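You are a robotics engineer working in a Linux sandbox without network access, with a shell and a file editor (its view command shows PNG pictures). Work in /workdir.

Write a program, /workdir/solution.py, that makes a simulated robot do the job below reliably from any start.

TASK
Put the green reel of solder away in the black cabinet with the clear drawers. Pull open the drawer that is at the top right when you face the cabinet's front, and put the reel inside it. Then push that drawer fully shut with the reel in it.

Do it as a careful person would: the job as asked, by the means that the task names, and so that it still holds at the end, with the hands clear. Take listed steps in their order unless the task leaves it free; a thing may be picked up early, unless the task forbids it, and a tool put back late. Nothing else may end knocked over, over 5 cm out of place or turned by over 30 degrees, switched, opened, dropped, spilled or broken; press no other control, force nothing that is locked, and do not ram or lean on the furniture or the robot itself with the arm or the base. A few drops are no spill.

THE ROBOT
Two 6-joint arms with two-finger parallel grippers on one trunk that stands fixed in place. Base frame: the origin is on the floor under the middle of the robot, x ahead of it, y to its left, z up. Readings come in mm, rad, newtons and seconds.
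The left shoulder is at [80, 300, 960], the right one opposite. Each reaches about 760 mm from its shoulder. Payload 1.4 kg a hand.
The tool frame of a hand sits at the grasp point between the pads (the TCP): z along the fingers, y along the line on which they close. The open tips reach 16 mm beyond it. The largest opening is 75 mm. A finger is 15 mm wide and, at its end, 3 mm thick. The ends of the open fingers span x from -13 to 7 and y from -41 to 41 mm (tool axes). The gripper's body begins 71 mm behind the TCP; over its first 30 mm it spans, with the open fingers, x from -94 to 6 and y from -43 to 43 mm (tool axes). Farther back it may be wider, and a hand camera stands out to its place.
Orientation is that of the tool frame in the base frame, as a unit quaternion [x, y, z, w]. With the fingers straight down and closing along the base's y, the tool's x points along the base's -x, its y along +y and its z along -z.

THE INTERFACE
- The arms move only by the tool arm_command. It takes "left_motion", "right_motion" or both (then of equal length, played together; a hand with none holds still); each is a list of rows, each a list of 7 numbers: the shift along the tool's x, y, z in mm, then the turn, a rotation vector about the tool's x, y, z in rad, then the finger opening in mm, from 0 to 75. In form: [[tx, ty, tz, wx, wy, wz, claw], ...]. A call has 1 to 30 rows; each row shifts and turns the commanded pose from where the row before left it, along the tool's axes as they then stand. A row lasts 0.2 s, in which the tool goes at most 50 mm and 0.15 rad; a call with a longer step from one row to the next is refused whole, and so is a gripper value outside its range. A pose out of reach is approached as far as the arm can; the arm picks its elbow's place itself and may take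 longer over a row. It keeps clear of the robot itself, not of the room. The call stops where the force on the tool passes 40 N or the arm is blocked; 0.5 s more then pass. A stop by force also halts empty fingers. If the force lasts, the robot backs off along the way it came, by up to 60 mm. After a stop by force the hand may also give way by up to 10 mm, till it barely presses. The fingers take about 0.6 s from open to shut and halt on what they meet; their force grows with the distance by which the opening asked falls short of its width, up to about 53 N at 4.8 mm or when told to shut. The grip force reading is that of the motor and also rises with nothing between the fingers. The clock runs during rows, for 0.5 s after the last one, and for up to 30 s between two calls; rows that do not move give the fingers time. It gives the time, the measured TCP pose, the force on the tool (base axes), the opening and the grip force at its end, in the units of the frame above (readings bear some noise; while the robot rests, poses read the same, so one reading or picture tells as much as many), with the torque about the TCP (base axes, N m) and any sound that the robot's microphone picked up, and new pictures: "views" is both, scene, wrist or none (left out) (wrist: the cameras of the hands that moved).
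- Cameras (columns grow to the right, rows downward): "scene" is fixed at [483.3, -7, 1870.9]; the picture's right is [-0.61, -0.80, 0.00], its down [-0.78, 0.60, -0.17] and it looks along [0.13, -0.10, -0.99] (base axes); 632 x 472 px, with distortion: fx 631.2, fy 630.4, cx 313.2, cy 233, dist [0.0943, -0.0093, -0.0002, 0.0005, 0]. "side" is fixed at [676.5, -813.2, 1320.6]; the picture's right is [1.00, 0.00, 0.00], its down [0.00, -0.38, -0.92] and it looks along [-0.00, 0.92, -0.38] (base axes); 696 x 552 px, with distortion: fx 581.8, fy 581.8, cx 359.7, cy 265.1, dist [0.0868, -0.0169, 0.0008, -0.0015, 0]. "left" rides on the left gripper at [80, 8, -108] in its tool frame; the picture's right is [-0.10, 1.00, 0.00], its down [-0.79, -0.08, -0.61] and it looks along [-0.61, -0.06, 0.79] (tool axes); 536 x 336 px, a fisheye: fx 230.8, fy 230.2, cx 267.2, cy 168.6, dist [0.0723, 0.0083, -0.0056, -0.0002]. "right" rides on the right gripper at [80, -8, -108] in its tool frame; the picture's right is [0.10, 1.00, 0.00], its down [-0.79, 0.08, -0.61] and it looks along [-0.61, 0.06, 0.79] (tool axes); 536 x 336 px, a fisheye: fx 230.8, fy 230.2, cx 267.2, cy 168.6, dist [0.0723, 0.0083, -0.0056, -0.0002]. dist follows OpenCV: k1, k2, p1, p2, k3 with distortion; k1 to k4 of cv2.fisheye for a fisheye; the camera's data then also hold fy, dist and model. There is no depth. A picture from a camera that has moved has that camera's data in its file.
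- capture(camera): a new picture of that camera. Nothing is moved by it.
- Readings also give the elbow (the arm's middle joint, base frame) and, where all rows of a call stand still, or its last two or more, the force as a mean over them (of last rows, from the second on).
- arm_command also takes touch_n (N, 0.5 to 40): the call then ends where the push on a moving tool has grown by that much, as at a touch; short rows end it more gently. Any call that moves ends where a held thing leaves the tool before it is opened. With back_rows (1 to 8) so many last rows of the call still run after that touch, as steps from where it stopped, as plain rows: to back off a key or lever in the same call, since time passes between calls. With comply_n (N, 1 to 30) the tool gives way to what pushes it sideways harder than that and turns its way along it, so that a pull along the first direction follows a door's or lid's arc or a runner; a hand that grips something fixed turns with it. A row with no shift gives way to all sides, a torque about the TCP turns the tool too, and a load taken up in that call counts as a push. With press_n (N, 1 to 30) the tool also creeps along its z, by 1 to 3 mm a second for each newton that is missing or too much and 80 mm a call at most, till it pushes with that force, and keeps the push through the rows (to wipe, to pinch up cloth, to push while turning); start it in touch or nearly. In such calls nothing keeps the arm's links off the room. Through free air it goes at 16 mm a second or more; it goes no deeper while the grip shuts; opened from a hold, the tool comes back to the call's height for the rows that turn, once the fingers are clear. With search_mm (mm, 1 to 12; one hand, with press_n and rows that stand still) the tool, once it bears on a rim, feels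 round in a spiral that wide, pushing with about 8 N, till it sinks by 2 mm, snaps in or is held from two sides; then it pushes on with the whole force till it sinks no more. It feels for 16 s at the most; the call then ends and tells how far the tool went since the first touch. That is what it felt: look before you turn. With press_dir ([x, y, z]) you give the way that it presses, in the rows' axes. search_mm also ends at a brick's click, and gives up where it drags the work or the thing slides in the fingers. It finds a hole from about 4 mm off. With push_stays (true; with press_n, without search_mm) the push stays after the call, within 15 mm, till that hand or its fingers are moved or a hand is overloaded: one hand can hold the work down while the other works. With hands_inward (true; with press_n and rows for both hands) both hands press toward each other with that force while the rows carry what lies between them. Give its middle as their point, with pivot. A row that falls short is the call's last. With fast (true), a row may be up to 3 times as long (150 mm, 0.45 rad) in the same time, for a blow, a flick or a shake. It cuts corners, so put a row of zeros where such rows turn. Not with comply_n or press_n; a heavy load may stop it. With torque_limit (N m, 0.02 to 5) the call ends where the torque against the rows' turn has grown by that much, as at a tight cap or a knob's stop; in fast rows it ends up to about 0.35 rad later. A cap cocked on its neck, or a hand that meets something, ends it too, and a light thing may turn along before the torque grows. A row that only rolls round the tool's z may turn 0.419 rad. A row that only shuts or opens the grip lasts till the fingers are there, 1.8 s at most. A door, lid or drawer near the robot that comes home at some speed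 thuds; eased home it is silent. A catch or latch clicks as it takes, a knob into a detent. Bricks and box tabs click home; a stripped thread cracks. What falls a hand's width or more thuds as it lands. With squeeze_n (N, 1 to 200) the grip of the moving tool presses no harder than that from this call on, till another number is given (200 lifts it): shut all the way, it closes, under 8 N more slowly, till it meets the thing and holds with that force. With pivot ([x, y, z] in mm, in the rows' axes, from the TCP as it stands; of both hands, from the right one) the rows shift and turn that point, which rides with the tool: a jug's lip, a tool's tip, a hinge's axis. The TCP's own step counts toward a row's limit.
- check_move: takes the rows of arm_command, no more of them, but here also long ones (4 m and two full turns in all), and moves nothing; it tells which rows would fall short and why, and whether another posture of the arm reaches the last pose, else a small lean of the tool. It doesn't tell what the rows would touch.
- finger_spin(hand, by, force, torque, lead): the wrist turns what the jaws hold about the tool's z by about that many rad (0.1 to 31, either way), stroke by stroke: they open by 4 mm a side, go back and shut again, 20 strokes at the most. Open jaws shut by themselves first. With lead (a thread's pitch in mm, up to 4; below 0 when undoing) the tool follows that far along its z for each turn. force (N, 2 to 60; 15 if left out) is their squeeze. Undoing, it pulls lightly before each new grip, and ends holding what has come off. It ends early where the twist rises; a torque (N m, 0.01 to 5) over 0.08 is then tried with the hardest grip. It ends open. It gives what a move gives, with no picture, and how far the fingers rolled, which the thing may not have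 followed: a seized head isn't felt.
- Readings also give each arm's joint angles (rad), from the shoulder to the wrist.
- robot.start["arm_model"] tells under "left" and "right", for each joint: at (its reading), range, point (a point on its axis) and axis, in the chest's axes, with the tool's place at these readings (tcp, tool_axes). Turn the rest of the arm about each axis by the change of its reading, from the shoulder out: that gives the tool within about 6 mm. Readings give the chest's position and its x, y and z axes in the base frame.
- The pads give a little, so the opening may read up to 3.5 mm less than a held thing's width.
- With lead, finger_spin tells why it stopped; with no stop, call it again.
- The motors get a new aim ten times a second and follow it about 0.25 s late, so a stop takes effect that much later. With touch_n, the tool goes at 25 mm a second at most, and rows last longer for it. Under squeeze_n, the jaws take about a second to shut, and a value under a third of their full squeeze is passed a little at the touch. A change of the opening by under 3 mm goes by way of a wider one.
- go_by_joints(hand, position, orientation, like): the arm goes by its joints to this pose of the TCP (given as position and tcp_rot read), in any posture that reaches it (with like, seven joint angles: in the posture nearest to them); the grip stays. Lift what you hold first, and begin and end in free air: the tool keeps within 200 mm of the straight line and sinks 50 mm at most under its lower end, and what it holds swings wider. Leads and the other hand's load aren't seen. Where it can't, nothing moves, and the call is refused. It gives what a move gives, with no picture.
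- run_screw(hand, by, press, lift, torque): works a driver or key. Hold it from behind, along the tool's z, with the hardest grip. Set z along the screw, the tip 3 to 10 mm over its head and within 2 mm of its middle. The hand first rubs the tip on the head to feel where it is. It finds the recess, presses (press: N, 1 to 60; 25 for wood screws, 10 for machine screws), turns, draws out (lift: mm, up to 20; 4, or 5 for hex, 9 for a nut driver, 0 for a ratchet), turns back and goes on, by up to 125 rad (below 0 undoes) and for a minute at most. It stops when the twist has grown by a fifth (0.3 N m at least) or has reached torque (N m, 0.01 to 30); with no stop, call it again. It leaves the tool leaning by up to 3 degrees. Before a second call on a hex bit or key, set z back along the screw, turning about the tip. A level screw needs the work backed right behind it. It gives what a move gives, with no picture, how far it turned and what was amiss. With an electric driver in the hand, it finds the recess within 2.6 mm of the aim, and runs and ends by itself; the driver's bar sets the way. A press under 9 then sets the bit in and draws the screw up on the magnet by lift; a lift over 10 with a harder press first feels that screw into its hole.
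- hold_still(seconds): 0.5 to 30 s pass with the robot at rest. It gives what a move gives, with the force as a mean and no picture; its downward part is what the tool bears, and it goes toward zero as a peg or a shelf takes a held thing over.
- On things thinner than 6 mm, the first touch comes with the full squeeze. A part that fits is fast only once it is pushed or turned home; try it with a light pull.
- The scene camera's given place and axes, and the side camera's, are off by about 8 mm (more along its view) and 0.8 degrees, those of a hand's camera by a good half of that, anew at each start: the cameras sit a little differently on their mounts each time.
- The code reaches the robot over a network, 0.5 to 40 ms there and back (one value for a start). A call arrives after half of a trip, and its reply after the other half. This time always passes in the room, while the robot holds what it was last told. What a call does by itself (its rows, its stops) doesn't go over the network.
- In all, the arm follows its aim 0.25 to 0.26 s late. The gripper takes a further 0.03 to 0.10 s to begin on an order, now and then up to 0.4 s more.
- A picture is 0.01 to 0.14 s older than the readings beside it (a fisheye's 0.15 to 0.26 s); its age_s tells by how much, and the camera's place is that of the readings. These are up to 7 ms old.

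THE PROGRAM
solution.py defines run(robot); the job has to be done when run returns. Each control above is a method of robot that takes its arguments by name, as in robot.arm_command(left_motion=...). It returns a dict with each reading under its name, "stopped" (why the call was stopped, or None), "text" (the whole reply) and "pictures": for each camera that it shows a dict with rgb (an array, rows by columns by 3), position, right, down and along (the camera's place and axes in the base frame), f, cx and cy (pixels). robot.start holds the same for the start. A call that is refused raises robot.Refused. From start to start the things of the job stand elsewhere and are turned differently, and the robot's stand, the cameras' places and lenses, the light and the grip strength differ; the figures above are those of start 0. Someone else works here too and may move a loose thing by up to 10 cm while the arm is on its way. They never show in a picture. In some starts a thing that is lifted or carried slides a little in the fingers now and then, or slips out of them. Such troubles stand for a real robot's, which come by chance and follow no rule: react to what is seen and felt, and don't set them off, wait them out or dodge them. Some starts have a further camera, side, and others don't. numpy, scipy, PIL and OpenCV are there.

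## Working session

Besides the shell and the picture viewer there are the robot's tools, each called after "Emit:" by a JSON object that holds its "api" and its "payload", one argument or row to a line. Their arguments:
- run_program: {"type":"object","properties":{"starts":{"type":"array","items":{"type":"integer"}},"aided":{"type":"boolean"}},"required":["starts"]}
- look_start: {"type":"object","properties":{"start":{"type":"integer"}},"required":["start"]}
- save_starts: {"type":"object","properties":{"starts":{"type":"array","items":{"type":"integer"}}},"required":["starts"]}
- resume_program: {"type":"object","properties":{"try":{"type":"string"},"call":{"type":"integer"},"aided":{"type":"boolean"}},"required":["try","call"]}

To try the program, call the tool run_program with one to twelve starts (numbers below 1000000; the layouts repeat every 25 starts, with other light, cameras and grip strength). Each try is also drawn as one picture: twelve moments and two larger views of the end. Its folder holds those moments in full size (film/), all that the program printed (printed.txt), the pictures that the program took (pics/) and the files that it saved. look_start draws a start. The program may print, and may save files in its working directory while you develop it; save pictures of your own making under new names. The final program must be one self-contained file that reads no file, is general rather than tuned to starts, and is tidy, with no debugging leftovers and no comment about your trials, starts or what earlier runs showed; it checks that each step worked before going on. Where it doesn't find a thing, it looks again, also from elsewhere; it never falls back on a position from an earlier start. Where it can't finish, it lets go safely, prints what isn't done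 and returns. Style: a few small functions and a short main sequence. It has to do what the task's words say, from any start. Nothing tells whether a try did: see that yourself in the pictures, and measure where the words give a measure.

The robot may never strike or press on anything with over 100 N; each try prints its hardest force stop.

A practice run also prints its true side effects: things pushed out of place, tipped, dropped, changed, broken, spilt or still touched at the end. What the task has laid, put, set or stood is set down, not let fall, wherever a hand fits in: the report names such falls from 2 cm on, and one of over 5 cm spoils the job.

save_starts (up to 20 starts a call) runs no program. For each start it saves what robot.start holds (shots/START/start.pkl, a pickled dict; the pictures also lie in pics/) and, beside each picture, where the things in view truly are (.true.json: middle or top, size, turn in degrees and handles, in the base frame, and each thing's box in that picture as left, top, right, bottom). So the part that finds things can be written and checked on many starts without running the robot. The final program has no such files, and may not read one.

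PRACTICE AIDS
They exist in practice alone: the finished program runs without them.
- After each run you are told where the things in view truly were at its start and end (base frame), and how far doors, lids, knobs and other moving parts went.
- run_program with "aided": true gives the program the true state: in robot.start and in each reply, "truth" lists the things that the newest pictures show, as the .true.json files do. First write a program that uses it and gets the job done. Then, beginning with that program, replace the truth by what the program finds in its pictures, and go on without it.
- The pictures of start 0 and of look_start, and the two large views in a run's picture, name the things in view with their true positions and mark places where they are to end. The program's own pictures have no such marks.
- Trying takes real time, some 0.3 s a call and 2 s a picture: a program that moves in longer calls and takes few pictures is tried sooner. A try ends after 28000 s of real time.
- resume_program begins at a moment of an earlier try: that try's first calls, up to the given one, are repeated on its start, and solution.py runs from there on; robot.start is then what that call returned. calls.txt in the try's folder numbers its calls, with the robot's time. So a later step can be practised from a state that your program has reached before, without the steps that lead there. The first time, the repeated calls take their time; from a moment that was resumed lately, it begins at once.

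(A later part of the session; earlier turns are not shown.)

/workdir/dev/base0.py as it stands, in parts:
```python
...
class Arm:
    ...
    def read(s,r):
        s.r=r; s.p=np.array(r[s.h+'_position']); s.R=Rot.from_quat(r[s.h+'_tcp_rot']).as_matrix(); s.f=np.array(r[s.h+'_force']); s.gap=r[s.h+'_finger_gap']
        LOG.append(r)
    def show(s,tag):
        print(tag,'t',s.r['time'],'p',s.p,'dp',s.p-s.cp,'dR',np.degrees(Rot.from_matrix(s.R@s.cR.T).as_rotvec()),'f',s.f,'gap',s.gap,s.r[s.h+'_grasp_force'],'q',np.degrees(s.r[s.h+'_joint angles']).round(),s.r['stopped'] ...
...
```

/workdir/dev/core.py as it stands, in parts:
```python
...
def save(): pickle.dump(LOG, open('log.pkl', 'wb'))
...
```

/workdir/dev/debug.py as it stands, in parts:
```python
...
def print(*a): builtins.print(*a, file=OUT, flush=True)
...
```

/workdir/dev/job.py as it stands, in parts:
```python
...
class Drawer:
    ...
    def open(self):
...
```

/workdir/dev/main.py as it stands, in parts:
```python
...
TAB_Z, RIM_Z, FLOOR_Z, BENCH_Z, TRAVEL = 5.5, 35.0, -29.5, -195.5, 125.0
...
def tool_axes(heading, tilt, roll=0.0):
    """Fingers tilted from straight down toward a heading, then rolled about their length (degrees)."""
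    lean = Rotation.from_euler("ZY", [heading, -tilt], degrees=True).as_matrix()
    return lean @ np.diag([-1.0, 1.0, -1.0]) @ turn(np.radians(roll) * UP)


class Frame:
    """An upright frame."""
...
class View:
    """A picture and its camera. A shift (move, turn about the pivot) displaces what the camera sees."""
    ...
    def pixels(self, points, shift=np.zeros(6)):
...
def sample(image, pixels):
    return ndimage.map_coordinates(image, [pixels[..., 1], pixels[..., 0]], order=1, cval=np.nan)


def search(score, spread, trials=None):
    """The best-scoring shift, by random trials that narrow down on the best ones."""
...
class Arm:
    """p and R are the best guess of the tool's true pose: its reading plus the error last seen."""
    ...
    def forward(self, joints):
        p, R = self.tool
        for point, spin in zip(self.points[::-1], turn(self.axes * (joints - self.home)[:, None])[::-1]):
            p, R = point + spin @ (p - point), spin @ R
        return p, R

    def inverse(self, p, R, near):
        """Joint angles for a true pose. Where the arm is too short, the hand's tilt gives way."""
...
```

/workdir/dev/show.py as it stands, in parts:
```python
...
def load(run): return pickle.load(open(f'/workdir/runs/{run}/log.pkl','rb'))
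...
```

```bash
cd /workdir; cut -c1-260 runs/022_start15/out.txt
```

```text
 t5.6 p [ 428.4 -399.2 1045.7] [-0. 50.] e109 miss [-1.6  0.8  0.7] lag [-0.3 -0.4  0.3 -0.8 -0.7 -0.3] f [1. 0. 1.] gap 69.6 | 0.0 ([655, -197, 754], 0) 
 t12.2 p [ 471.8   -0.6 1037.1] [ 0. 49.] e69 miss [ 1.8 -0.6 -2.9] lag [ 0.4  0.8 -0.6  0.3  0.7  0.4] f [-3. -4. -2.] gap 69.6 | 0.0 ([655, -197, 754], 0) 
CABINET [788.6 -89.1 957. ] -0.4 (array([787. , -73. , 935.5]), np.float64(-0.0)) [ 2.7 -3.3 36.5] [-1.1 -1.1 -0.6] [0.88, 0.88, 0.88, 0.88, 0.88, 0.88, 0.8, 0.79, 0.79, 0.8, 0.8, 0.79]
FOUND [-128.8 -121.8 -167.5] true (array([-132. , -124. , -181.5]), 0)
 t20.8 p [ 641.9  -84.1 1036.4] [ 2. 52.] e43 miss [-1.8  3.9 -0.6] lag [-0.4  0.8 -0.7  0.2 -0.4 -0.6] f [-6. -2. -2.] gap 69.6 | 0.0 ([655, -197, 754], 0) 
locate 6 True 0.72 0.74 shift [-5.7 -3.6 -3.9] offset [-3.1 -6.9 32.6] twist [-1.7 -1.7 -0.7] p [ 636.1  -87.7 1032.5]
 t28.5 p [ 624.3  -88.9 1068.9] [ 8. 90.] e100 miss [ 0.7 -1.   1.9] lag [-0.2  0.6  0.5 -0.4 -0.3 -0.2] f [-0.  1.  2.] gap 75.2 | 0.0 ([655, -197, 754], 0) 
 t32.6 p [657.5 -88.  982.8] [ 8. 90.] e93 miss [-1.1  0.1  0.8] lag [-0.4  0.8 -0.6 -0.2 -0.6  0.2] f [-5. -2.  2.] gap 75.2 | 0.0 ([655, -197, 754], 0) 
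locate 9 True 0.48 0.49 shift [-6.6 -6.5  3.8] offset [ -9.7 -13.4  36.4] twist [-1.  -1.3 -1.1] p [650.9 -94.5 986.6]
 t37.6 p [718.9 -88.8 962.4] [ 8. 90.] e68 miss [ 0.3 -0.2 -0.1] lag [-0.4  1.  -0.6  0.  -0.6 -0.5] f [-7. -2.  2.] gap 44.1 | 0.0 ([655, -197, 754], 0) 
 t40.8 p [758.2 -88.2 962.6] [ 8. 90.] e46 miss [-0.4  0.6  0.1] lag [-0.4  1.1 -0.8  0.4 -0.4 -0.5] f [-9. -4.  3.] gap 44.1 | 0.0 ([655, -197, 754], 0) 
 t43.1 p [764.4 -88.9 961.7] [ 8. 90.] e41 miss [ 0.2 -0.7 -0.9] lag [-0.3  0.9 -0.8  0.6 -0.1 -0.3] f [-8. -3.  2.] gap 44.1 | 0.0 ([655, -197, 754], 0) 
 t45.5 p [771.4 -88.3 962.9] [ 8. 90.] e34 miss [ 1.  -0.   0.3] lag [-0.2  0.5  0.2 -0.1 -0.1 -0.1] f [-8. -2.  2.] gap 44.1 | 0.0 ([655, -197, 754], 0) 
 t47.9 p [776.2 -87.6 962.7] [ 8. 90.] e27 miss [-1.2  0.7  0.1] lag [-0.5  0.2  1.2 -1.2 -1.3  0.1] f [-5. -1.  1.] gap 44.2 | -0.0 ([655, -197, 754], 0) 
 t50.2 p [777.2 -88.2 958.4] [ 9. 90.] e28 miss [-5.   0.2 -4.2] lag [-1.4  0.2 -0.4  0.1 -4.8  0.4] f [-22.  -4.   2.] gap 44.1 | -0.0 ([655, -197, 754], 0) 
FELT True [-5.5  1.7  1.5] [ 9.  90.5] e28 False
 t51.1 p [775.3 -86.4 972.3] [ 8. 93.] e29 miss [-6.9  2.   9.7] lag [0. 0. 0. 0. 0. 0.] f [-6. -1.  2.] gap 23.4 | -0.0 ([655, -197, 754], 0) stopped in row 1 (right hand): the force on the tool passed its limit at 40 N (the readings are from after the stop);
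 t52.6 p [774.5 -86.3 980.6] [ 8. 94.] e29 miss [-7.7  2.1 18. ] lag [-0.1  0.4 -0.4  1.7 -0.3  0.5] f [-4. -0.  0.] gap 43.4 | -0.0 ([655, -197, 754], 0) 
 t57.5 p [603.2 -92.9 943.5] [ 9. 86.] e107 miss [  4.6  -5.1 -19. ] lag [ 1.2 -0.3 -0.3 -3.2  2.2 -0.3] f [ 4.  0. -3.] gap 43.3 | 16.5 ([655, -197, 754], 0) 
 t61.9 p [ 602.9  -85.  1066.8] [ 8. 90.] e103 miss [ 4.3  2.8 -0.2] lag [ 1.2 -1.3  0.6 -3.1  2.  -1.5] f [ 0. -1. -3.] gap 43.3 | 16.5 ([655, -197, 754], 0) 
PULLED False touch [-11.4   0.8   1.4]
 t64.4 p [ 598.3  -86.8 1070.3] [ 8. 90.] e104 miss [-0.3  1.   3.3] lag [ 1.  -1.   1.7 -4.4  1.6 -1.3] f [0. 0. 1.] gap 43.3 | 16.5 ([655, -197, 754], 0) 
 t68.6 p [592.1 -91.3 961. ] [ 8. 90.] e109 miss [-6.5 -3.5 -1.5] lag [ 0.7  1.4 -1.2 -3.8  1.6 -0.9] f [-3. -3.  3.] gap 43.3 | 16.5 ([655, -197, 754], 0) 
 t71.6 p [617.3 -84.5 963. ] [ 8. 90.] e101 miss [-1.3  3.4  0.5] lag [ 0.4  1.2 -1.1 -2.5  1.2 -0.6] f [-3. -0.  1.] gap 43.3 | 16.5 ([655, -197, 754], 0) 
 t76.3 p [764.3 -84.8 953.8] [ 8. 91.] e39 miss [-0.9  3.3 -4.6] lag [ 0.   0.1 -0.5 -1.4  0.9 -0.3] f [-8. -1.  2.] gap 43.3 | 9.8 ([655, -197, 754], 0) 
 t78.7 p [769.9 -84.4 952.6] [ 8. 90.] e34 miss [-0.4  0.4 -1.2] lag [ 0.1  0.3 -0.9 -1.6  1.1 -0.3] f [-8. -2.  2.] gap 43.3 | 4.8 ([655, -197, 754], 0) 
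 t81.0 p [775.9 -85.2 953.7] [ 7. 90.] e23 miss [ 0.  -0.3 -0.1] lag [-0.3 -2.1  4.2 -5.1 -0.8 -0.3] f [4. 3. 0.] gap 43.3 | -0.0 ([655, -197, 754], 0) heard: click 
 t83.4 p [775.8 -87.1 945.7] [ 9. 90.] e28 miss [-6.1 -2.2 -8.1] lag [-0.9 -0.2 -1.4 -1.8 -4.2 -0.5] f [-12.   0.   1.] gap 43.6 | 0.1 ([655, -197, 754], 0) 
 t86.0 p [778.6 -86.6 944.6] [10. 88.] e25 miss [-3.2 -1.7 -9.2] lag [-1.8 -3.1  0.8 -3.5 -8.2 -0.1] f [-27.  -2.   1.] gap 43.6 | -0.0 ([655, -197, 754], 0) 
FELT True [ -4.1   3.4 -12.5] [ 9.6 88.4] e25 False
 t90.8 p [612.9 -83.2 979.3] [14. 92.] e106 miss [14.3  4.6 16.8] lag [ 1.  -0.7  0.1 -3.2  2.  -0.6] f [-0.  0. -0.] gap 43.6 | 74.7 ([655, -197, 754], 0) 
 t94.8 p [ 602.2  -87.2 1068.5] [ 8. 90.] e103 miss [3.6 0.6 1.5] lag [ 1.3 -1.   0.3 -2.9  2.3 -1.2] f [ 1. -0. -3.] gap 43.6 | 74.7 ([655, -197, 754], 0) 
PUSHED True
 t97.8 p [ 621.7  -84.1 1066.2] [ 8. 90.] e98 miss [-1.9  3.8 -0.8] lag [ 0.5  0.2  0.5 -3.   1.2 -1.3] f [-3. -1.  1.] gap 74.3 | 74.7 ([655, -197, 754], 0) 
 t101.8 p [653.9 -88.8 983. ] [ 8. 90.] e92 miss [-4.7 -0.6  1. ] lag [ 0.3  1.1 -1.  -3.1  0.8 -0.9] f [-4. -2.  2.] gap 74.3 | 74.7 ([655, -197, 754], 0) 
locate 32 True 0.54 0.54 shift [-5.5  0.6 -1.2] offset [-15.2 -12.8  35.1] twist [-1.  -2.4 -1.4] p [648.4 -88.2 981.7]
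 t106.8 p [718.7 -86.  962. ] [ 8. 91.] e65 miss [ 0.1  2.6 -0.4] lag [ 0.1  0.3 -0.5 -1.3  0.7  0.1] f [-8. -2.  2.] gap 43.5 | 49.5 ([655, -197, 754], 0) 
 t110.0 p [758.9 -87.  961.2] [ 8. 90.] e42 miss [ 0.3  1.9 -1.2] lag [-0.  -0.2  0.2 -1.7  1.   0.1] f [-12.  -4.   2.] gap 43.5 | 9.8 ([655, -197, 754], 0) 
 t112.4 p [765.3 -87.8 959.5] [ 8. 90.] e35 miss [ 0.4 -0.8 -1.7] lag [ 0.  -0.4  0.5 -1.9  1.2 -0. ] f [-9. -3.  2.] gap 43.5 | 3.8 ([655, -197, 754], 0) 
 t114.7 p [770.6 -86.5 959.2] [ 7. 90.] e26 miss [-0.7  0.6 -2. ] lag [-0.2 -1.1  1.9 -3.3 -0.  -0.4] f [-4. -0.  1.] gap 43.5 | -0.0 ([655, -197, 754], 0) heard: click 
 t117.1 p [772.1 -86.2 957.1] [ 8. 90.] e26 miss [-4.5  0.9 -4.1] lag [-1.2 -2.2  2.2 -3.6 -3.7 -0.4] f [-7.  2. -1.] gap 43.5 | -0.0 ([655, -197, 754], 0) 
FELT True [-10.6   3.7   0.2] [ 8.4 90.1] e26 False
 t119.0 p [771.9 -82.4 964.5] [ 9. 91.] e27 miss [-4.7  4.7  3.3] lag [-1.3 -1.8  1.8 -2.6 -2.9 -0. ] f [-10.   1.  -0.] gap 2.5 | -0.0 ([655, -197, 754], 0) 
 t123.3 p [662.4 -83.1 964.1] [12. 90.] e88 miss [5.3 2.3 7. ] lag [ 0.2 -0.9  1.1 -2.8  2.9  0.2] f [ 6.  3. -1.] gap 2.5 | 105.5 ([655, -197, 754], 0) 
 t126.0 p [658.7 -81.6 963.4] [10. 90.] e88 miss [ 2.3  1.5 -0.7] lag [ 0.7  0.8 -0.1 -1.9  5.4  0.2] f [-2. -2.  2.] gap 2.5 | 108.9 ([655, -197, 754], 0) 
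 t128.6 p [651.6 -81.6 964.4] [ 8. 90.] e89 miss [-1.1  1.4  0.3] lag [ 0.7 -0.6  0.7 -2.7  5.7  0.2] f [ 6.  2. -0.] gap 2.6 | 115.6 ([655, -197, 754], 0) 
 t131.0 p [645.5 -82.6 964.6] [ 8. 90.] e91 miss [-0.1  0.4  0.5] lag [ 0.5 -0.6  0.7 -2.6  5.3  0.3] f [ 5.  4. -1.] gap 2.6 | 122.6 ([655, -197, 754], 0) 
 t133.3 p [642.4 -82.2 964.7] [ 8. 90.] e92 miss [2.9 0.7 0.6] lag [ 0.6 -1.2  1.8 -3.3  5.2  0.5] f [15.  8.  0.] gap 2.5 | 124.8 ([655, -197, 754], 0) 
 t135.7 p [641.  -80.3 964.9] [ 9. 90.] e93 miss [4.6 2.6 0.8] lag [ 0.9 -1.4  3.1 -4.4  6.5  0.3] f [24. 10.  0.] gap 2.6 | 124.8 ([655, -197, 754], 0) 
FELT True [-141.8    8.7    8. ] [ 8.7 89.8] e93 False
 t137.4 p [631.6 -97.7 955.3] [ 4. 89.] e96 miss [ -4.8 -14.8  -8.8] lag [ 0.9 -0.8  0.1 -3.7  2.1 -0.3] f [ 2.  1. -3.] gap 43.6 | 124.8 ([655, -197, 754], 0) 
 t140.6 p [598.7 -90.7 964.8] [ 7. 90.] e106 miss [ 0.1 -2.9  2.4] lag [ 1.  -0.2 -0.  -3.9  1.4 -0.9] f [ 3.  2. -2.] gap 43.6 | 124.8 ([655, -197, 754], 0) 
 t144.8 p [ 604.7  -85.  1066.1] [ 8. 90.] e101 miss [ 6.1  2.8 -0.8] lag [ 1.1 -1.6  1.1 -3.7  1.2 -1.3] f [-1. -1. -3.] gap 43.6 | 124.8 ([655, -197, 754], 0) 
PULLED True touch [-16.5   2.8   0.2]
 t151.3 p [ 448.2 -405.4 1048.4] [-1. 50.] e110 miss [18.2 -5.4  3.4] lag [-0.4 -3.7  5.3 -3.8 -0.9  1.8] f [-2.  1. -2.] gap 69.8 | 124.8 ([655, -197, 754], 0) 
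FOUND [-128.8 -121.8 -167.5] true (array([-132. , -124. , -181.5]), 0)
PLAN (array([58.5, 52. ]), array([ -73.1, -119.4,  135. ]), 29, 50)
 t158.3 p [ 587.3 -336.5 1066.1] [59. 62.] e19 miss [ 3.9 -3.1 -1.1] lag [ -0.3 -14.2  25.8 -16.6  -2.    1.6] f [ 7. -2.  0.] gap 69.8 | 124.8 ([655, -197, 754], 0) 
 t162.9 p [ 558.7 -330.8  929.7] [58. 52.] e74 miss [-24.7   2.6   2.5] lag [ 0.4 -3.1  6.3 -7.4 -0.3  2. ] f [-7.  2. -0.] gap 69.8 | 124.8 ([655, -197, 754], 0) 
reel 52 True 0.91 0.91 shift [ -7.2 -13.5   0.4] offset [-10.3 -20.4  33. ] twist [-4.3 -1.4 -0.6] p [ 551.5 -344.3  930.1]
 t167.4 p [ 624.6 -274.7  870. ] [58. 53.] e61 miss [ 4.6 -1.  10.3] lag [ 0.5 -2.6  6.2 -7.4 -0.   2.5] f [-5. -0.  2.] gap 69.8 | 124.8 ([655, -197, 754], 0) 
reel 54 True 0.96 0.96 shift [ 9.4  2.  -3.6] offset [ -0.9 -18.4  29.4] twist [-3.4 -3.  -0.8] p [ 634.  -272.7  866.4]
 t171.1 p [ 641.6 -236.1  817. ] [59. 52.] e57 miss [-1.8 -0.6  0.5] lag [ 0.7 -1.9  4.9 -6.7  0.3  2.6] f [-8.  0.  1.] gap 69.8 | 124.8 ([585, -180, 754], 0) 
reel 56 False 0.0 0.96 shift [0. 0. 0.] offset [ -0.9 -18.4  29.4] twist [-3.4 -3.  -0.8] p [ 641.6 -236.1  817. ]
 t172.8 p [ 641.7 -236.1  817.1] [58. 52.] e57 miss [-1.7 -0.6  0.6] lag [ 0.7 -1.9  4.9 -6.7  0.3  2.6] f [-8. -0.  1.] gap 69.8 | 124.8 ([585, -180, 754], 0) 
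 t177.4 p [ 590.1 -332.1  922.4] [59. 51.] e58 miss [ 6.7  1.3 -4.8] lag [-0.1 -6.3  9.5 -8.4 -1.3  1.9] f [ 5. -2. -1.] gap 69.8 | 124.8 ([585, -180, 754], 0) 
 t182.1 p [ 590.9 -333.8 1072. ] [59. 63.] e30 miss [ 7.5 -0.4  4.8] lag [ -0.4 -10.6  21.2 -14.8  -1.7   3.2] f [ 4. -2.  3.] gap 69.8 | 124.8 ([585, -180, 754], 0) 
PICKED False
 t187.7 p [ 399.9 -388.7 1008.9] [ 1. 53.] e130 miss [-30.1  11.3 -36.1] lag [ 0.2 -4.2  6.1 -3.9  0.3  2.6] f [2. 0. 1.] gap 69.8 | 124.8 ([585, -180, 754], 0) 
 t191.1 p [ 432.3 -400.  1039.9] [-0. 49.] e113 miss [ 2.3 -0.  -5.1] lag [ 0.3 -3.8  5.7 -4.2 -0.   1.7] f [-4.  0. -2.] gap 69.8 | 124.8 ([585, -180, 754], 0) 
FOUND [-197.9 -104.3 -167.5] true (array([-202. , -107. , -181.5]), 0)
PLAN (array([71.5, 52. ]), array([ -44.4, -132.8,  135. ]), 22, 69)
 t196.5 p [ 532.6 -340.7 1073.5] [61. 50.] e36 miss [-11.4 -11.5   6.3] lag [0. 0. 0. 0. 0. 0.] f [ 0. -1.  1.] gap 69.8 | 124.8 ([585, -180, 754], 0) right hand out of reach, approached as far as the arm can: row 19 (row 19: joint 4 at its end (1 is at the sh
 t198.0 p [ 532.6 -340.7 1073.3] [61. 50.] e36 miss [-11.4 -11.5   6.1] lag [0. 0. 0. 0. 0. 0.] f [ 2. -2.  3.] gap 69.8 | 124.8 ([585, -180, 754], 0) 
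 t202.7 p [ 548.  -328.5  919.8] [73. 50.] e55 miss [ 4.   0.7 -7.4] lag [-0.1 -0.6  1.3 -0.5 -0.1  0. ] f [-0.  0.  2.] gap 69.8 | 124.8 ([585, -180, 754], 0) 
 t207.3 p [ 539.5 -316.  1061.4] [70. 75.] e47 miss [-4.5 13.2 -5.8] lag [-0.6 -2.4  0.6 -1.6 -0.4  1.7] f [-2.  1. -1.] gap 69.8 | 124.8 ([585, -180, 754], 0) 
PICKED False
 t213.0 p [ 432.6 -403.4 1051. ] [-0. 51.] e113 miss [ 2.6 -3.4  6. ] lag [ 0.3 -1.4 -0.2  0.8  1.2  0.7] f [ 2. -2. -1.] gap 69.8 | 124.8 ([585, -180, 754], 0) 
FOUND [-197.9 -104.3 -167.5] true (array([-202. , -107. , -181.5]), 0)
PLAN (array([71.5, 52. ]), array([ -44.4, -132.8,  135. ]), 22, 69)
 t220.4 p [ 542.1 -319.8 1060.3] [69. 75.] e45 miss [-1.9  9.4 -6.9] lag [ 0.  -1.   0.8 -1.6 -0.2  1. ] f [-10.   7.  -3.] gap 69.8 | 124.8 ([585, -180, 754], 0) 
 t225.1 p [ 549.6 -330.7  927.3] [71. 51.] e57 miss [ 5.6 -1.5  0.1] lag [-0.  -0.7  0.4 -0.   1.1  0.6] f [ 0. -1.  2.] gap 69.8 | 124.8 ([585, -180, 754], 0) 
reel 71 True 0.95 0.96 shift [  1.2 -13.8  -0. ] offset [ -1.8 -20.7  32.6] twist [-4.4 -2.1 -0.7] p [ 550.9 -344.5  927.3]
 t229.4 p [ 566.4 -262.9  864. ] [71. 52.] e72 miss [ 0.1 -0.   4.3] lag [-0.2  0.1  0.   0.1  0.   0.5] f [ 0. -2.  1.] gap 69.8 | 124.8 ([585, -180, 754], 0) 
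reel 73 True 1.0 1.0 shift [ 3.6  2.8 -6.7] offset [  1.7 -17.9  25.9] twist [-3.1 -3.  -0.8] p [ 569.9 -260.1  857.3]
 t233.0 p [ 583.4 -218.5  818.9] [72. 53.] e70 miss [2.9 1.9 2.4] lag [-0.2 -0.2  0.2 -0.3  1.3  0.5] f [-1. -1. -0.] gap 69.8 | 124.8 ([585, -180, 754], 0) 
reel 75 True 1.0 1.0 shift [ 0.5  1.3 -1.6] offset [  2.3 -16.6  24.3] twist [-1.9 -3.8 -0.8] p [ 584.  -217.2  817.3]
 t236.3 p [ 587.5 -196.4  792.1] [71. 52.] e69 miss [-1.   0.1 -0.1] lag [-0.2 -0.  -0.6  0.3  1.2  0.5] f [-8. -0.  2.] gap 69.8 | 124.8 ([585, -180, 754], 0) 
reel 77 True 0.7 1.0 shift [ 1.2 -0.1  0.7] offset [  3.4 -16.7  25. ] twist [-0.8 -4.2 -0.9] p [ 588.6 -196.5  792.8]
 t238.9 p [ 589.6 -196.5  791.9] [71. 53.] e69 miss [ 1.1  0.  -0.3] lag [-0.3 -0.3  0.1  0.1  0.9 -0.1] f [-6. -0.  0.] gap 53.3 | 124.8 ([586, -180, 754], 0) 
 t243.4 p [ 582.2 -199.2  918.1] [73. 51.] e56 miss [-6.3 -2.7 -9.1] lag [-0.1 -2.2 -0.6 -0.   0.6  0.1] f [ 0. -0. -3.] gap 53.3 | 124.8 ([577, -183, 879], 3) 
 t248.2 p [ 587.9 -196.9 1067.9] [71. 66.] e40 miss [-0.6 -0.4  0.7] lag [-0.4 -0.3 -1.4  0.4 -0.5 -0. ] f [ 3. -1.  1.] gap 53.3 | 124.8 ([583, -174, 1029], 13) 
PICKED True
 t254.1 p [ 708.5  -88.4 1066.4] [ 4. 72.] e42 miss [-4.7  0.4 -3.1] lag [-0.1  1.  -3.4  0.3  0.9 -0.3] f [-7. -4. -3.] gap 53.3 | 124.8 ([709, -80, 1029], 21) 
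 t257.7 p [ 712.9  -86.4 1012.6] [ 3. 65.] e32 miss [-0.3  2.4  3.1] lag [-0.5  1.  -2.9  0.   0.5 -0.3] f [-2. -1. -1.] gap 53.3 | 124.8 ([711, -75, 974], 14) 
 t260.2 p [ 712.4  -86.3 1010.7] [ 3. 65.] e34 miss [-0.5  0.1  4.1] lag [-0.4  0.3 -2.8 -0.2  1.  -0.5] f [ 4.  1. -1.] gap 53.3 | 124.8 ([711, -75, 971], 14) 
 t262.6 p [ 711.6  -87.3 1000.8] [ 2. 64.] e34 miss [-1.3 -0.9 -3.9] lag [-0.4  1.6 -3.8  0.2  0.9 -0.6] f [0. 1. 1.] gap 53.3 | 124.8 ([710, -76, 962], 13) 
 t264.9 p [713.4 -85.8 996.2] [ 3. 65.] e36 miss [0.5 0.6 1.4] lag [-0.5 -0.3 -1.9 -1.3  0.6 -0.6] f [-7. -3. -3.] gap 53.3 | 124.8 ([712, -75, 957], 14) 
 t267.3 p [714.4 -85.9 991.5] [ 3. 65.] e38 miss [1.5 0.5 1.3] lag [-0.5 -0.5 -1.7 -1.   0.4 -0.8] f [-6. -2. -2.] gap 53.3 | 124.8 ([713, -75, 953], 14) 
 t269.7 p [714.8 -85.9 988.2] [ 3. 66.] e41 miss [1.9 0.5 2.7] lag [-0.4 -0.3 -2.   0.1  0.7 -0.8] f [10.  5.  0.] gap 53.3 | 124.3 ([714, -75, 949], 15) 
 t272.1 p [714.9 -84.4 986.7] [ 3. 66.] e41 miss [2.  2.  4.5] lag [-0.4  1.3 -1.9  1.8  1.  -0.6] f [2. 1. 1.] gap 53.3 | 124.0 ([714, -74, 949], 15) 
 t274.4 p [715.  -86.2 987. ] [ 3. 66.] e41 miss [2.1 0.2 6.3] lag [-0.5 -0.3 -0.9  1.7  1.1 -0.3] f [ 4.  2. -0.] gap 53.3 | 124.4 ([714, -74, 949], 15) 
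FELT True [-68.1   2.6  27.6] [ 2.9 65.8] e41 (array([-73. ,  -1. ,  13.5]), 15)
 t276.2 p [713.4 -84.3 987.8] [ 3. 65.] e40 miss [0.5 2.1 7.1] lag [-0.7 -0.3 -0.5  1.   0.9 -0.5] f [7. 4. 0.] gap 59.2 | 123.9 ([722, -73, 920], 0) 
 t280.3 p [ 714.9  -88.1 1064.4] [ 2. 74.] e41 miss [ 1.5 -3.8 -5.1] lag [-0.2 -0.7 -1.3 -0.2  0.9 -1. ] f [7. 2. 1.] gap 59.2 | 123.9 ([722, -73, 920], 0) 
LAID True
 t286.7 p [ 432.2 -402.6 1046.4] [-0. 50.] e113 miss [ 2.2 -2.6  1.4] lag [-0.3 -1.2  0.1  0.7  0.4 -0.3] f [3. 0. 0.] gap 70.1 | 123.9 ([722, -73, 920], 0) 
SHOWS True
STOWED True (array([-65. ,   0. , -15.5]), 0)
 t293.3 p [ 596.5  -88.8 1067.2] [ 7. 90.] e103 miss [-2.1 -1.   0.3] lag [-0.2  0.8 -1.  -0.6 -0.2 -1.2] f [-4. -3.  0.] gap 44.1 | 123.9 ([722, -73, 920], 0) 
 t297.5 p [597.3 -87.1 962.1] [ 8. 90.] e106 miss [-1.3  0.7 -0.3] lag [-0.5  0.8 -1.3 -0.2 -0.1 -1.2] f [-3. -2.  2.] gap 44.1 | 123.9 ([722, -73, 920], 0) 
 t300.4 p [617.2 -85.  963.8] [ 8. 90.] e100 miss [-1.4  2.9  1.4] lag [-0.8  0.9 -1.4  0.9 -0.2 -1. ] f [-4. -2.  2.] gap 44.1 | 123.9 ([722, -73, 920], 0) 
 t305.1 p [758.  -84.7 956.9] [ 8. 90.] e41 miss [-2.1  1.4 -0.2] lag [-1.1  1.4 -2.8  1.8 -0.4 -1. ] f [-18.  -7.   4.] gap 44.1 | 11.0 ([835, -73, 920], 0) 
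 t307.4 p [763.7 -85.1 956.7] [ 8. 90.] e36 miss [-0.3 -0.4 -0.2] lag [-1.   2.  -3.8  2.2  0.1 -0.7] f [-8. -2.  2.] gap 44.1 | 5.7 ([840, -73, 920], 0) 
 t309.8 p [769.  -86.4 955. ] [ 8. 90.] e30 miss [-0.7 -1.6 -1.9] lag [-0.9  2.6 -5.1  2.5  0.2 -0.8] f [ 6.  4. -2.] gap 44.1 | 0.3 ([846, -73, 920], 0) heard: click 
 t312.2 p [771.4 -85.7 953.4] [ 9. 90.] e27 miss [-3.6 -0.9 -3.5] lag [-1.6  1.6 -4.5  2.3 -3.4 -0.7] f [-11.  -2.   1.] gap 44.1 | -0.0 ([846, -73, 920], 0) 
 t314.7 p [772.9 -85.9 954.2] [ 9. 90.] e27 miss [-4.5 -1.1 -2.7] lag [-2.7 -0.2 -3.9  2.5 -8.2 -0.6] f [-10.   1.  -3.] gap 44.1 | -0.0 ([846, -73, 920], 0) 
FELT True [-9.8  4.1 -2.8] [ 9.1 89.7] e27 False
 t319.6 p [619.  -77.  964.8] [14. 90.] e102 miss [20.4 10.8  2.4] lag [-0.4 -0.9 -0.3 -0.3  0.6 -0.8] f [ 4.  2. -3.] gap 44.3 | 11.8 ([836, -73, 920], 0) 
 t323.8 p [ 599.5  -89.2 1068. ] [ 8. 90.] e103 miss [ 0.9 -1.4  1.1] lag [-0.1 -0.9 -1.   0.4  0.8 -1. ] f [ 0. -0. -4.] gap 44.3 | 11.8 ([836, -73, 920], 0) 
PUSHED True
 t330.3 p [ 433.1 -401.4 1040.5] [-0. 50.] e112 miss [ 3.1 -1.4 -4.5] lag [-0.6 -0.4 -0.9  0.8  0.1  0.1] f [-2.  2. -2.] gap 70.2 | 11.8 ([836, -73, 920], 0) 
Done: the reel is in the top right drawer, and the drawer is shut.
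```

```bash
cd /workdir; ls dev shots | head -80; grep -h PULLED runs/0{15,16,17,19,20,21,22}_*/out.txt | cut -c1-60 | head -50; for d in runs/0{15,16,17,19,20,21,22}_*; do echo $d $(grep -c click $d/out.txt) $(grep -c PUSHED $d/out.txt); done; cat shots/0/pics/*scene.true.json | head -c 2500
```

```text
dev:
a1.py
a10.py
a11.py
a12.py
a13.py
a14.py
a15.py
a16.py
a2.py
a3.py
a4.py
a5.py
a5b.py
a6.py
a7.py
a8.py
a9.py
base0.py
brief.sh
cam.py
core.py
debug.py
errs.pkl
exp1.py
exp2.py
exp3.py
fing.pkl
fing0.py
grid0.py
job.py
job_015.py
kin.py
lag0.py
main.py
main_013.py
mont.py
moves.py
opt.py
p1.py
plot.py
reach0.py
scene0.py
scene1.py
scene2.py
scene3.py
show.py
t1.py

shots:
0
1
10
11
12
13
14
15
16
17
18
19
2
20
21
22
23
24
25
26
27
28
29
3
30
31
32
33
34
35
PULLED 130.2205992081397
PULLED 127.41675459174468
PULLED 128.95031835046484
PULLED 129.59049635809635
PULLED 127.67935518132585
PULLED 128.82984705747037
PULLED True touch [-25.    3.2   6. ]
PULLED True touch [-15.9   1.4   3.4]
PULLED True touch [-12.6  -0.3   4.7]
PULLED False touch [-13.4   0.8   5.1]
PULLED True touch [-12.    0.9   3.2]
PULLED False touch [-11.4   0.8   1.4]
PULLED True touch [-16.5   2.8   0.2]
PULLED True touch [-14.4   3.4   5.4]
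PULLED True touch [-11.8  -0.8   4. ]
PULLED True touch [-14.4   1.9   5.3]
runs/015_start10 1 0
runs/015_start2 1 0
runs/015_start5 1 0
runs/015_start7 1 0
runs/015_start8 1 0
runs/015_start9 1 0
runs/016_start10 0 0
runs/017_start10 0 0
runs/019_start10 0 0
runs/019_start2 0 0
runs/020_start0 0 0
runs/020_start10 0 0
runs/021_start10 0 0
runs/022_start10 1 1
runs/022_start12 1 1
runs/022_start13 1 1
runs/022_start14 1 2
runs/022_start15 3 2
runs/022_start16 1 1
runs/022_start26 1 1
runs/022_start36 1 1
{"time_s": 0.0, "things": [{"name": "top right small parts cabinet drawer", "centre": [860.0, -73.0, 925.0], "handles": [[777.0, -73.0, 941.0]], "moves": "slides", "axis": [-1.0, 0.0, 0.0], "now": 0.0, "shut_open": [0.0, 125.0], "box": [199, 115, 256, 165]}, {"name": "solder reel", "centre": [689.0, -197.0, 754.0], "size": [54.0, 54.0, 28.0], "yaw": 175.0, "tilt": 0, "foot_top_z": [740.0, 768.0], "box": [315, 154, 346, 187]}, {"name": "tester's TEST key", "centre": [474.0, 357.0, 764.0], "handles": [[474.0, 357.0, 765.0]], "moves": "slides", "axis": [0.0, 0.0, -1.0], "now": -0.0, "shut_open": [0.0, 2.0]}, {"name": "cell tester's contact clip", "centre": [465.0, 383.0, 770.0], "handles": [[451.0, 385.0, 774.0]], "moves": "turns", "axis": [0.1, 0.99, 0.0], "pivot": [495.0, 380.0, 766.0], "now": -0.0, "shut_open": [0.0, 100.0], "box": [120, 467, 129, 475]}, {"name": "cell tester", "centre": [495.0, 380.0, 754.0], "size": [81.0, 99.0, 29.0], "yaw": -96.0, "tilt": 0, "foot_top_z": [740.0, 769.0], "box": [91, 429, 150, 473]}, {"name": "pencil", "centre": [270.0, 250.0, 744.0], "size": [172.0, 8.0, 8.0], "yaw": -90.0, "tilt": 0, "foot_top_z": [740.0, 748.0]}, {"name": "steel parts dish", "centre": [520.0, 200.0, 761.0], "size": [150.0, 146.0, 42.0], "yaw": -90.0, "tilt": 0, "foot_top_z":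 [740.0, 782.0], "box": [158, 341, 250, 436]}, {"name": "rechargeable cell", "centre": [488.0, 475.0, 742.0], "size": [20.0, 20.0, 3.0], "yaw": -66.0, "tilt": 0, "foot_top_z": [740.0, 743.0]}, {"name": "rechargeable cell", "centre": [529.0, 448.0, 742.0], "size": [20.0, 20.0, 3.0], "yaw": -116.0, "tilt": 0, "foot_top_z": [740.0, 743.0]}, {"name": "insulating tape", "centre": [445.0, 90.0, 749.0], "size": [62.0, 62.0, 19.0], "yaw": -90.0, "tilt": 0, "foot_top_z": [740.0, 759.0], "box": [267, 362, 303, 400]}, {"name": "small circuit board", "centre": [450.0, 520.0, 744.0], "size": [42.0, 30.0, 7.0], "yaw": -83.0, "tilt": 0, "foot_top_z": [740.0, 747.0]}, {"name": "cross screwdriver", "centre": [660.0, 330.0, 755.0], "size": [204.0, 34.0, 31.0], "yaw": -6.0, "tilt": 0, "foot_top_z": [740.0, 771.0], "handles": [[604.0, 336.0, 755.0]], "box": [67, 316, 132, 426]}, {"name": "cell charger's contact clip", "centre": [600.0, 475.0, 770.0], "handles": [[586.0, 475.0, 774.0]], "moves": "turns", "axis": [0.0, 1.0, 0.0], "pivot": [630.0, 475.0, 766.0], "now": -0.0, "shut_open": [0.0, 100.0], "box": [23, 437, 47, 470]}, {"name": "small circuit board", "centre": [542.0, 518.0, 744.0], "size": [4
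```

```bash
cd /workdir; cat dev/a16.py; cat > dev/a20.py <<'E'
import sys, pickle, numpy as np
exec(open('dev/main.py').read()); exec(open('dev/job.py').read())
class R0: pass
r = R0(); r.start = pickle.load(open('shots/15/start.pkl','rb'))
arm = Arm(r); arm.limits[0,2] = 0.01
np.set_printoptions(precision=1, suppress=True, linewidth=200)
print(arm.points, arm.axes, arm.tool, np.degrees(arm.limits), np.degrees(arm.home))
for roll in (-90, 90, 0, 180):
  for y in (0,-10,-30):
    out=[]
    for h in (-10,0,8,15,20,25,30,35,40):
        q = arm.inverse(np.array([782,-75.+y,926]), tool_axes(h,90,roll), np.radians([10,60,50,0,0,roll]))
        p,R = arm.forward(q)
        out.append((h, round(np.degrees(q[2])), round(np.degrees(np.arctan2(R[1,2],R[0,2])))))
    print(roll, y, out)
E
python3 dev/a20.py
```

```text
import sys,glob,time
__name__='x'
exec(open('/workdir/dev/show.py').read()); exec(open('/workdir/dev/job.py').read())
np.set_printoptions(precision=1, suppress=True, linewidth=220)
class R_: pass
import json
def things(n): return {t['name']:t for t in (lambda j: j if isinstance(j,list) else j.get('things',j))(json.load(open(f'/workdir/shots/{n}/pics/000_scene.true.json')))}
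def truecab(T):
    t=T['top right small parts cabinet drawer']
    yaw=np.degrees(np.arctan2(-t['axis'][1], -t['axis'][0])); axes = turn(np.radians(yaw) * UP)
    return Frame(np.array(t['handles'][0]) + axes @ [10, 0, -5.5], yaw)
if sys.argv[1]=='fp':
    res=[]
    for n in range(100):
        v=View(pickle.load(open(f'/workdir/shots/{n}/start.pkl','rb'))['pictures']['scene'])
        r = np.hypot(*np.mgrid[-48:49:CELL, -48:49:CELL]); disc, ring = (r > 12) & (r < 26), (r > 38) & (r < 48)
        m = cv2.filter2D(from_above(v, greenness(v), 768), -1, disc / disc.sum() - 3 * ring / ring.sum())
        b=np.unravel_index(m.argmax(),m.shape); m2=np.where(np.linalg.norm(BENCH-BENCH[b],axis=2)>45,m,0)
        res.append((m.max(),m2.max()))
    res=np.array(res); print(np.sort(res[:,0])[:10],np.sort(res[:,1])[-10:])
else:
  for n in map(int,sys.argv[2:]):
    rob=R_(); rob.start=pickle.load(open(f'/workdir/shots/{n}/start.pkl','rb')); arm=Arm(rob); T=things(n); cab=truecab(T)
    arm.joints=arm.inverse(PARKING,tool_axes(0,50),arm.joints)
    sc=View(rob.start['pictures']['scene']); top=reel_on_bench(sc,cab); bo,bs=obstacles(sc,cab,True),obstacles(sc,cab,False)
    print(n,cab.yaw.round(),cab.origin,cab.local(top),len(bs))
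    for dx in (90,60,30,0,-30,-60,-90):
        row=''
        for dy in (90,60,30,0,-30,-60,-90):
            p=top+cab.axes@[dx,dy,0]
            if np.hypot(dx,dy)>101 or clearance(p[None],bs)<30: row+='    .    '; continue
            g=best_grasp(arm,p,bo); tag='o'
            if not g: g=best_grasp(arm,p,bs); tag='S'
            row+=f' {tag}{g.room(g.way):3.0f}e{np.degrees(arm.elbow(g.at,g.R)):3.0f}' if g else '   ----  '
        print(row)
[[  60.1 -299.8  919. ]
 [  80.1 -299.9  959.9]
 [ 199.6 -300.4 1195.3]
 [ 441.4 -301.5 1123.7]
 [ 479.9 -301.7 1049.1]
 [ 439.9 -301.3 1014.4]] [[ 0.  0.  1.]
 [ 0.  1.  0.]
 [ 0.  1.  0.]
 [ 0.  1.  0.]
 [-1.  0.  0.]
 [-0.  0. -1.]] (array([ 394.1, -300.3,  884. ]), array([[-1., -0., -0.],
       [-0.,  1.,  0.],
       [ 0.,  0., -1.]])) [[-145.1  -85.1    0.6  -85.1    4.9 -115.1]
 [ 170.1  115.1  172.1   85.1  175.1  115.1]] [-0.3 26.9 93.4 60.5 89.6 -0.3]
-90 0 [(-10, 14, 4), (0, 14, 4), (8, 31, 8), (15, 42, 15), (20, 46, 20), (25, 48, 25), (30, 49, 30), (35, 49, 35), (40, 48, 40)]
-90 -10 [(-10, 14, 2), (0, 14, 2), (8, 36, 8), (15, 45, 15), (20, 49, 20), (25, 51, 25), (30, 52, 30), (35, 51, 35), (40, 50, 40)]
-90 -30 [(-10, 14, -2), (0, 29, 0), (8, 44, 8), (15, 50, 15), (20, 53, 20), (25, 55, 25), (30, 55, 30), (35, 55, 35), (40, 53, 40)]
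90 0 [(-10, 46, -10), (0, 49, 0), (8, 49, 8), (15, 46, 15), (20, 41, 20), (25, 34, 25), (30, 18, 30), (35, 14, 30), (40, 14, 30)]
90 -10 [(-10, 48, -10), (0, 52, 0), (8, 51, 8), (15, 47, 15), (20, 43, 20), (25, 36, 25), (30, 24, 30), (35, 14, 31), (40, 14, 31)]
90 -30 [(-10, 53, -10), (0, 55, 0), (8, 54, 8), (15, 50, 15), (20, 46, 20), (25, 40, 25), (30, 29, 30), (35, 14, 33), (40, 14, 33)]
0 0 [(-10, 14, -10), (0, 37, 0), (8, 44, 8), (15, 46, 15), (20, 46, 20), (25, 44, 25), (30, 42, 30), (35, 37, 35), (40, 28, 40)]
0 -10 [(-10, 21, -10), (0, 41, 0), (8, 46, 8), (15, 48, 15), (20, 48, 20), (25, 47, 25), (30, 44, 30), (35, 39, 35), (40, 31, 40)]
0 -30 [(-10, 35, -10), (0, 47, 0), (8, 51, 8), (15, 52, 15), (20, 52, 20), (25, 50, 25), (30, 47, 30), (35, 42, 35), (40, 35, 40)]
180 0 [(-10, 14, -27), (0, 14, -22), (8, 14, 33), (15, 14, 41), (20, 14, 45), (25, 14, 48), (30, 14, 51), (35, 14, 53), (40, 14, 55)]
180 -10 [(-10, 14, -27), (0, 14, -22), (8, 14, 34), (15, 14, 42), (20, 14, 45), (25, 14, 48), (30, 14, 51), (35, 14, 53), (40, 14, 55)]
180 -30 [(-10, 14, -29), (0, 14, -24), (8, 14, 36), (15, 14, 42), (20, 14, 45), (25, 14, 48), (30, 14, 50), (35, 14, 52), (40, 14, 54)]
```

```bash
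cd /workdir; cat dev/show.py; cat > dev/a21.py <<'E'
import sys,glob,re
__name__='x'
exec(open('/workdir/dev/show.py').read()); exec(open('/workdir/dev/job.py').read())
from PIL import Image
rows=[]
for d in sys.argv[1:]:
    log=pickle.load(open(f'runs/{d}/log.pkl','rb'))
    sc=[r['pictures']['scene'] for r in log[1:] if 'scene' in (r.get('pictures') or {})]
    m=re.search(r'CABINET \[(.*?)\] (\S+)',open(f'runs/{d}/out.txt').read())
    cab=Frame(np.array(m[1].split(),float),float(m[2]))
    g=np.moveaxis(np.mgrid[-150:60:0.7,-90:90:0.7],0,2)
    P=cab.origin+np.dstack([g,np.full(g.shape[:2],RIM_Z)])@cab.axes.T
    ims=[]
    for s in (sc[0],sc[-1]):
        v=View(s); px=v.pixels(P)
        ims.append(np.dstack([sample(v.rgb[...,c],px) for c in range(3)])[::-1,::-1])
    ims.append(np.clip(128+3*(ims[1]-ims[0]),0,255))
    rows.append(np.vstack(ims))
Image.fromarray(np.nan_to_num(np.hstack(rows)).astype(np.uint8)).save('pics/z.png')
E
python3 dev/a21.py 022_start15 022_start13 022_start14 022_start10 022_start26 022_start12
```

```text
import sys,pickle,json
exec(open('/workdir/dev/main.py').read())
from PIL import Image
def load(run): return pickle.load(open(f'/workdir/runs/{run}/log.pkl','rb'))
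def draw(r,scale=1.0,gamma=.8):
    pic=list(r['pictures'].values())[0]; v=View(pic)
    im=cv2.resize((255*(v.rgb/255)**gamma).astype('uint8'),None,fx=scale,fy=scale,interpolation=cv2.INTER_CUBIC)
    if 'after' in r:
        v.p,v.R=r['after']
        if r['kind']=='locate':
            P=fronts_outline(Frame(*r['args'][0]))[0]
        else: P=reel_outline(r['args'][0],v.p)[0]
        for u in v.pixels(P): cv2.circle(im,tuple(((u+.5)*scale).astype(int).tolist()),1,(255,0,0),-1)
    return im[::-1,::-1] if pic['model']=='fisheye' else im
def sheet(ims,cols):
    h=max(i.shape[0] for i in ims); w=max(i.shape[1] for i in ims); W=np.zeros((h*-(-len(ims)//cols),w*cols,3),'uint8')
    for k,i in enumerate(ims): W[k//cols*h:k//cols*h+i.shape[0],k%cols*w:k%cols*w+i.shape[1]]=i
    Image.fromarray(W).save('/workdir/pics/z.png')
if __name__=='__main__':
    ims=[]
    for a in sys.argv[3:]:
        run,idx=a.split(':'); L=load(run)
        ims+=[draw(L[int(i)],float(sys.argv[2])) for i in idx.split(',')]
    sheet(ims,int(sys.argv[1]))
```

View /workdir/pics/z.png

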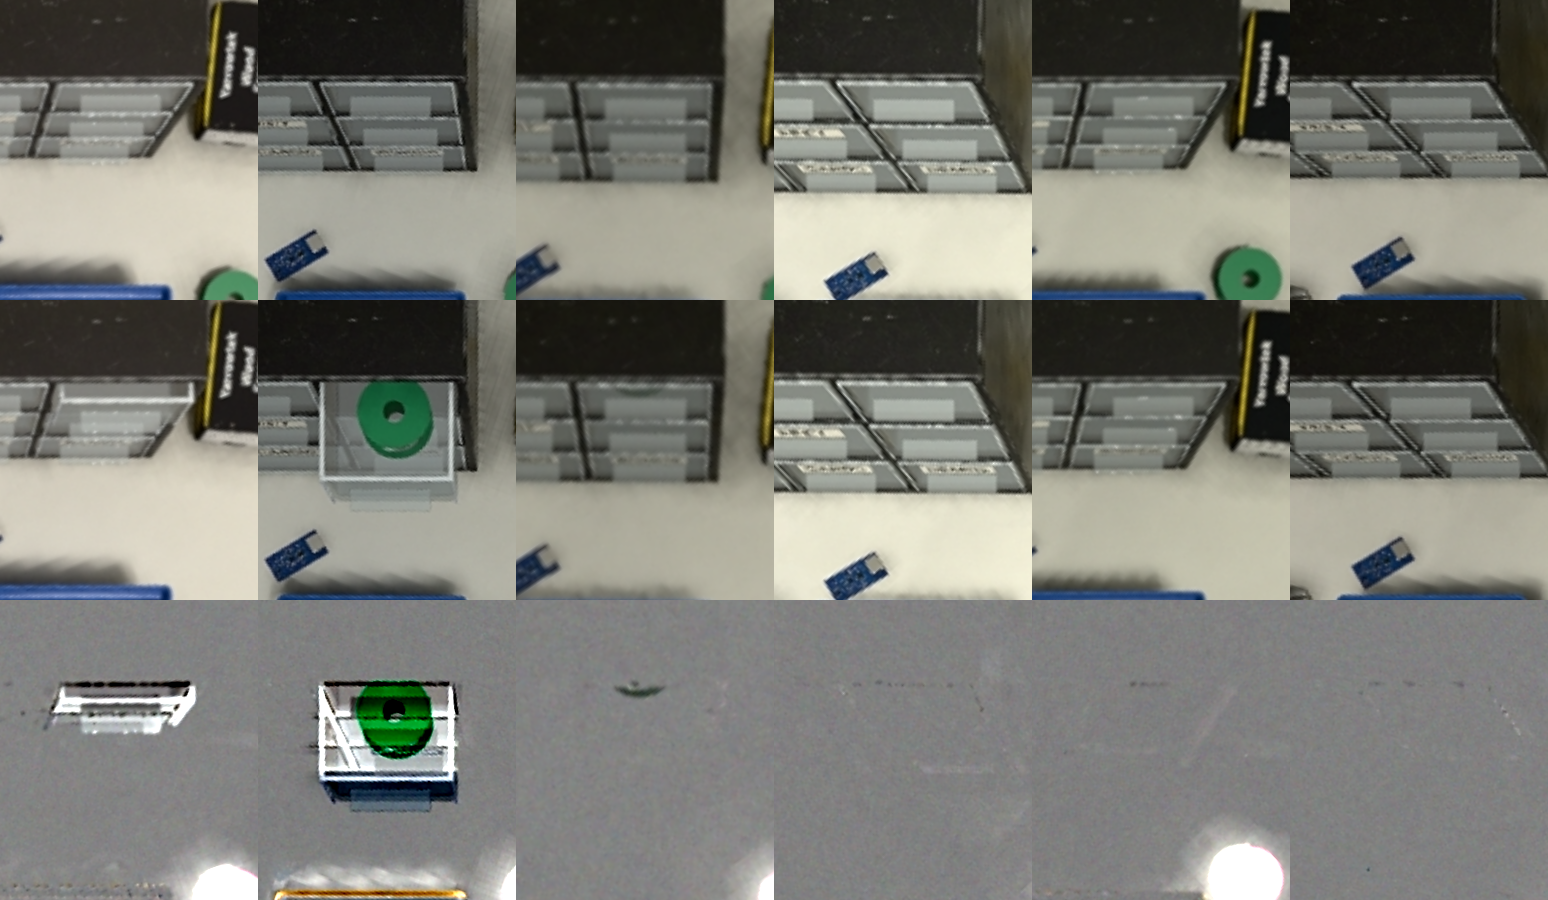

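```bash
cd /workdir; cat > dev/a22.py <<'E'
import sys,glob,re,os
__name__='x'
exec(open('/workdir/dev/show.py').read()); exec(open('/workdir/dev/job.py').read())
np.set_printoptions(precision=2, suppress=True, linewidth=220)
for d in sorted(sum((glob.glob('runs/'+a) for a in sys.argv[1:]),[])):
    try:
        log=pickle.load(open(f'{d}/log.pkl','rb'))
        m=re.search(r'CABINET \[(.*?)\] (\S+)',open(f'{d}/out.txt').read())
        cab=Frame(np.array(m[1].split(),float),float(m[2]))
    except Exception as e: print(d,e); continue
    sc=[r['pictures']['scene'] for r in log[1:] if 'scene' in (r.get('pictures') or {})]
    P=cab.origin+np.mgrid[-40:6,-50:51,RIM_Z:RIM_Z+1].reshape(3,-1).T@cab.axes.T
    v0=View(sc[0]); out=[]
    for s in sc[1:]:
        v=View(s); dd=v.log-v0.log; dd-=np.median(dd)
        x=sample(dd,v.pixels(P)); out.append(np.percentile(x,[95,98]))
    print(d,*out)
E
python3 dev/a22.py '015_*' '022_*' '014_*' '013_*'
```

```text
runs/013_start0 'NoneType' object is not subscriptable
runs/013_start1 'NoneType' object is not subscriptable
runs/013_start3 'NoneType' object is not subscriptable
runs/014_start0 'NoneType' object is not subscriptable
runs/014_start11 'NoneType' object is not subscriptable
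runs/014_start2 'NoneType' object is not subscriptable
runs/014_start29 'NoneType' object is not subscriptable
runs/014_start4 'NoneType' object is not subscriptable
runs/014_start6 'NoneType' object is not subscriptable
runs/015_start10 [0.16 0.46] [0.16 0.46]
runs/015_start2 [0.56 0.79] [0.55 0.78]
runs/015_start5 [0.54 0.73] [0.54 0.73]
runs/015_start7 [0.76 0.98] [0.77 0.98] [0.76 0.98]
runs/015_start8 [1.24 1.86] [1.24 1.85] [1.24 1.86]
runs/015_start9 [0.55 0.67] [0.55 0.67]
runs/022_start10 [0.57 0.77] [0.57 0.77] [0.01 0.01]
runs/022_start12 [0.55 0.71] [0.53 0.71] [0.01 0.01]
runs/022_start13 [0.75 1.08] [0.75 1.08] [0.75 1.07] [0.75 1.08] [0.75 1.09] [0.75 1.09]
runs/022_start14 [0.63 0.9 ] [0.63 0.9 ] [0.01 0.03]
runs/022_start15 [0.67 0.99] [0.67 0.99] [0.67 0.99] [0.67 0.99] [0.45 0.67]
runs/022_start16 [0.91 1.04] [0.91 1.05] [0.01 0.02]
runs/022_start26 [0.73 0.91] [0.73 0.91] [0.03 0.05]
runs/022_start36 [0.61 1.  ] [0.61 1.  ] [0.01 0.01]
```

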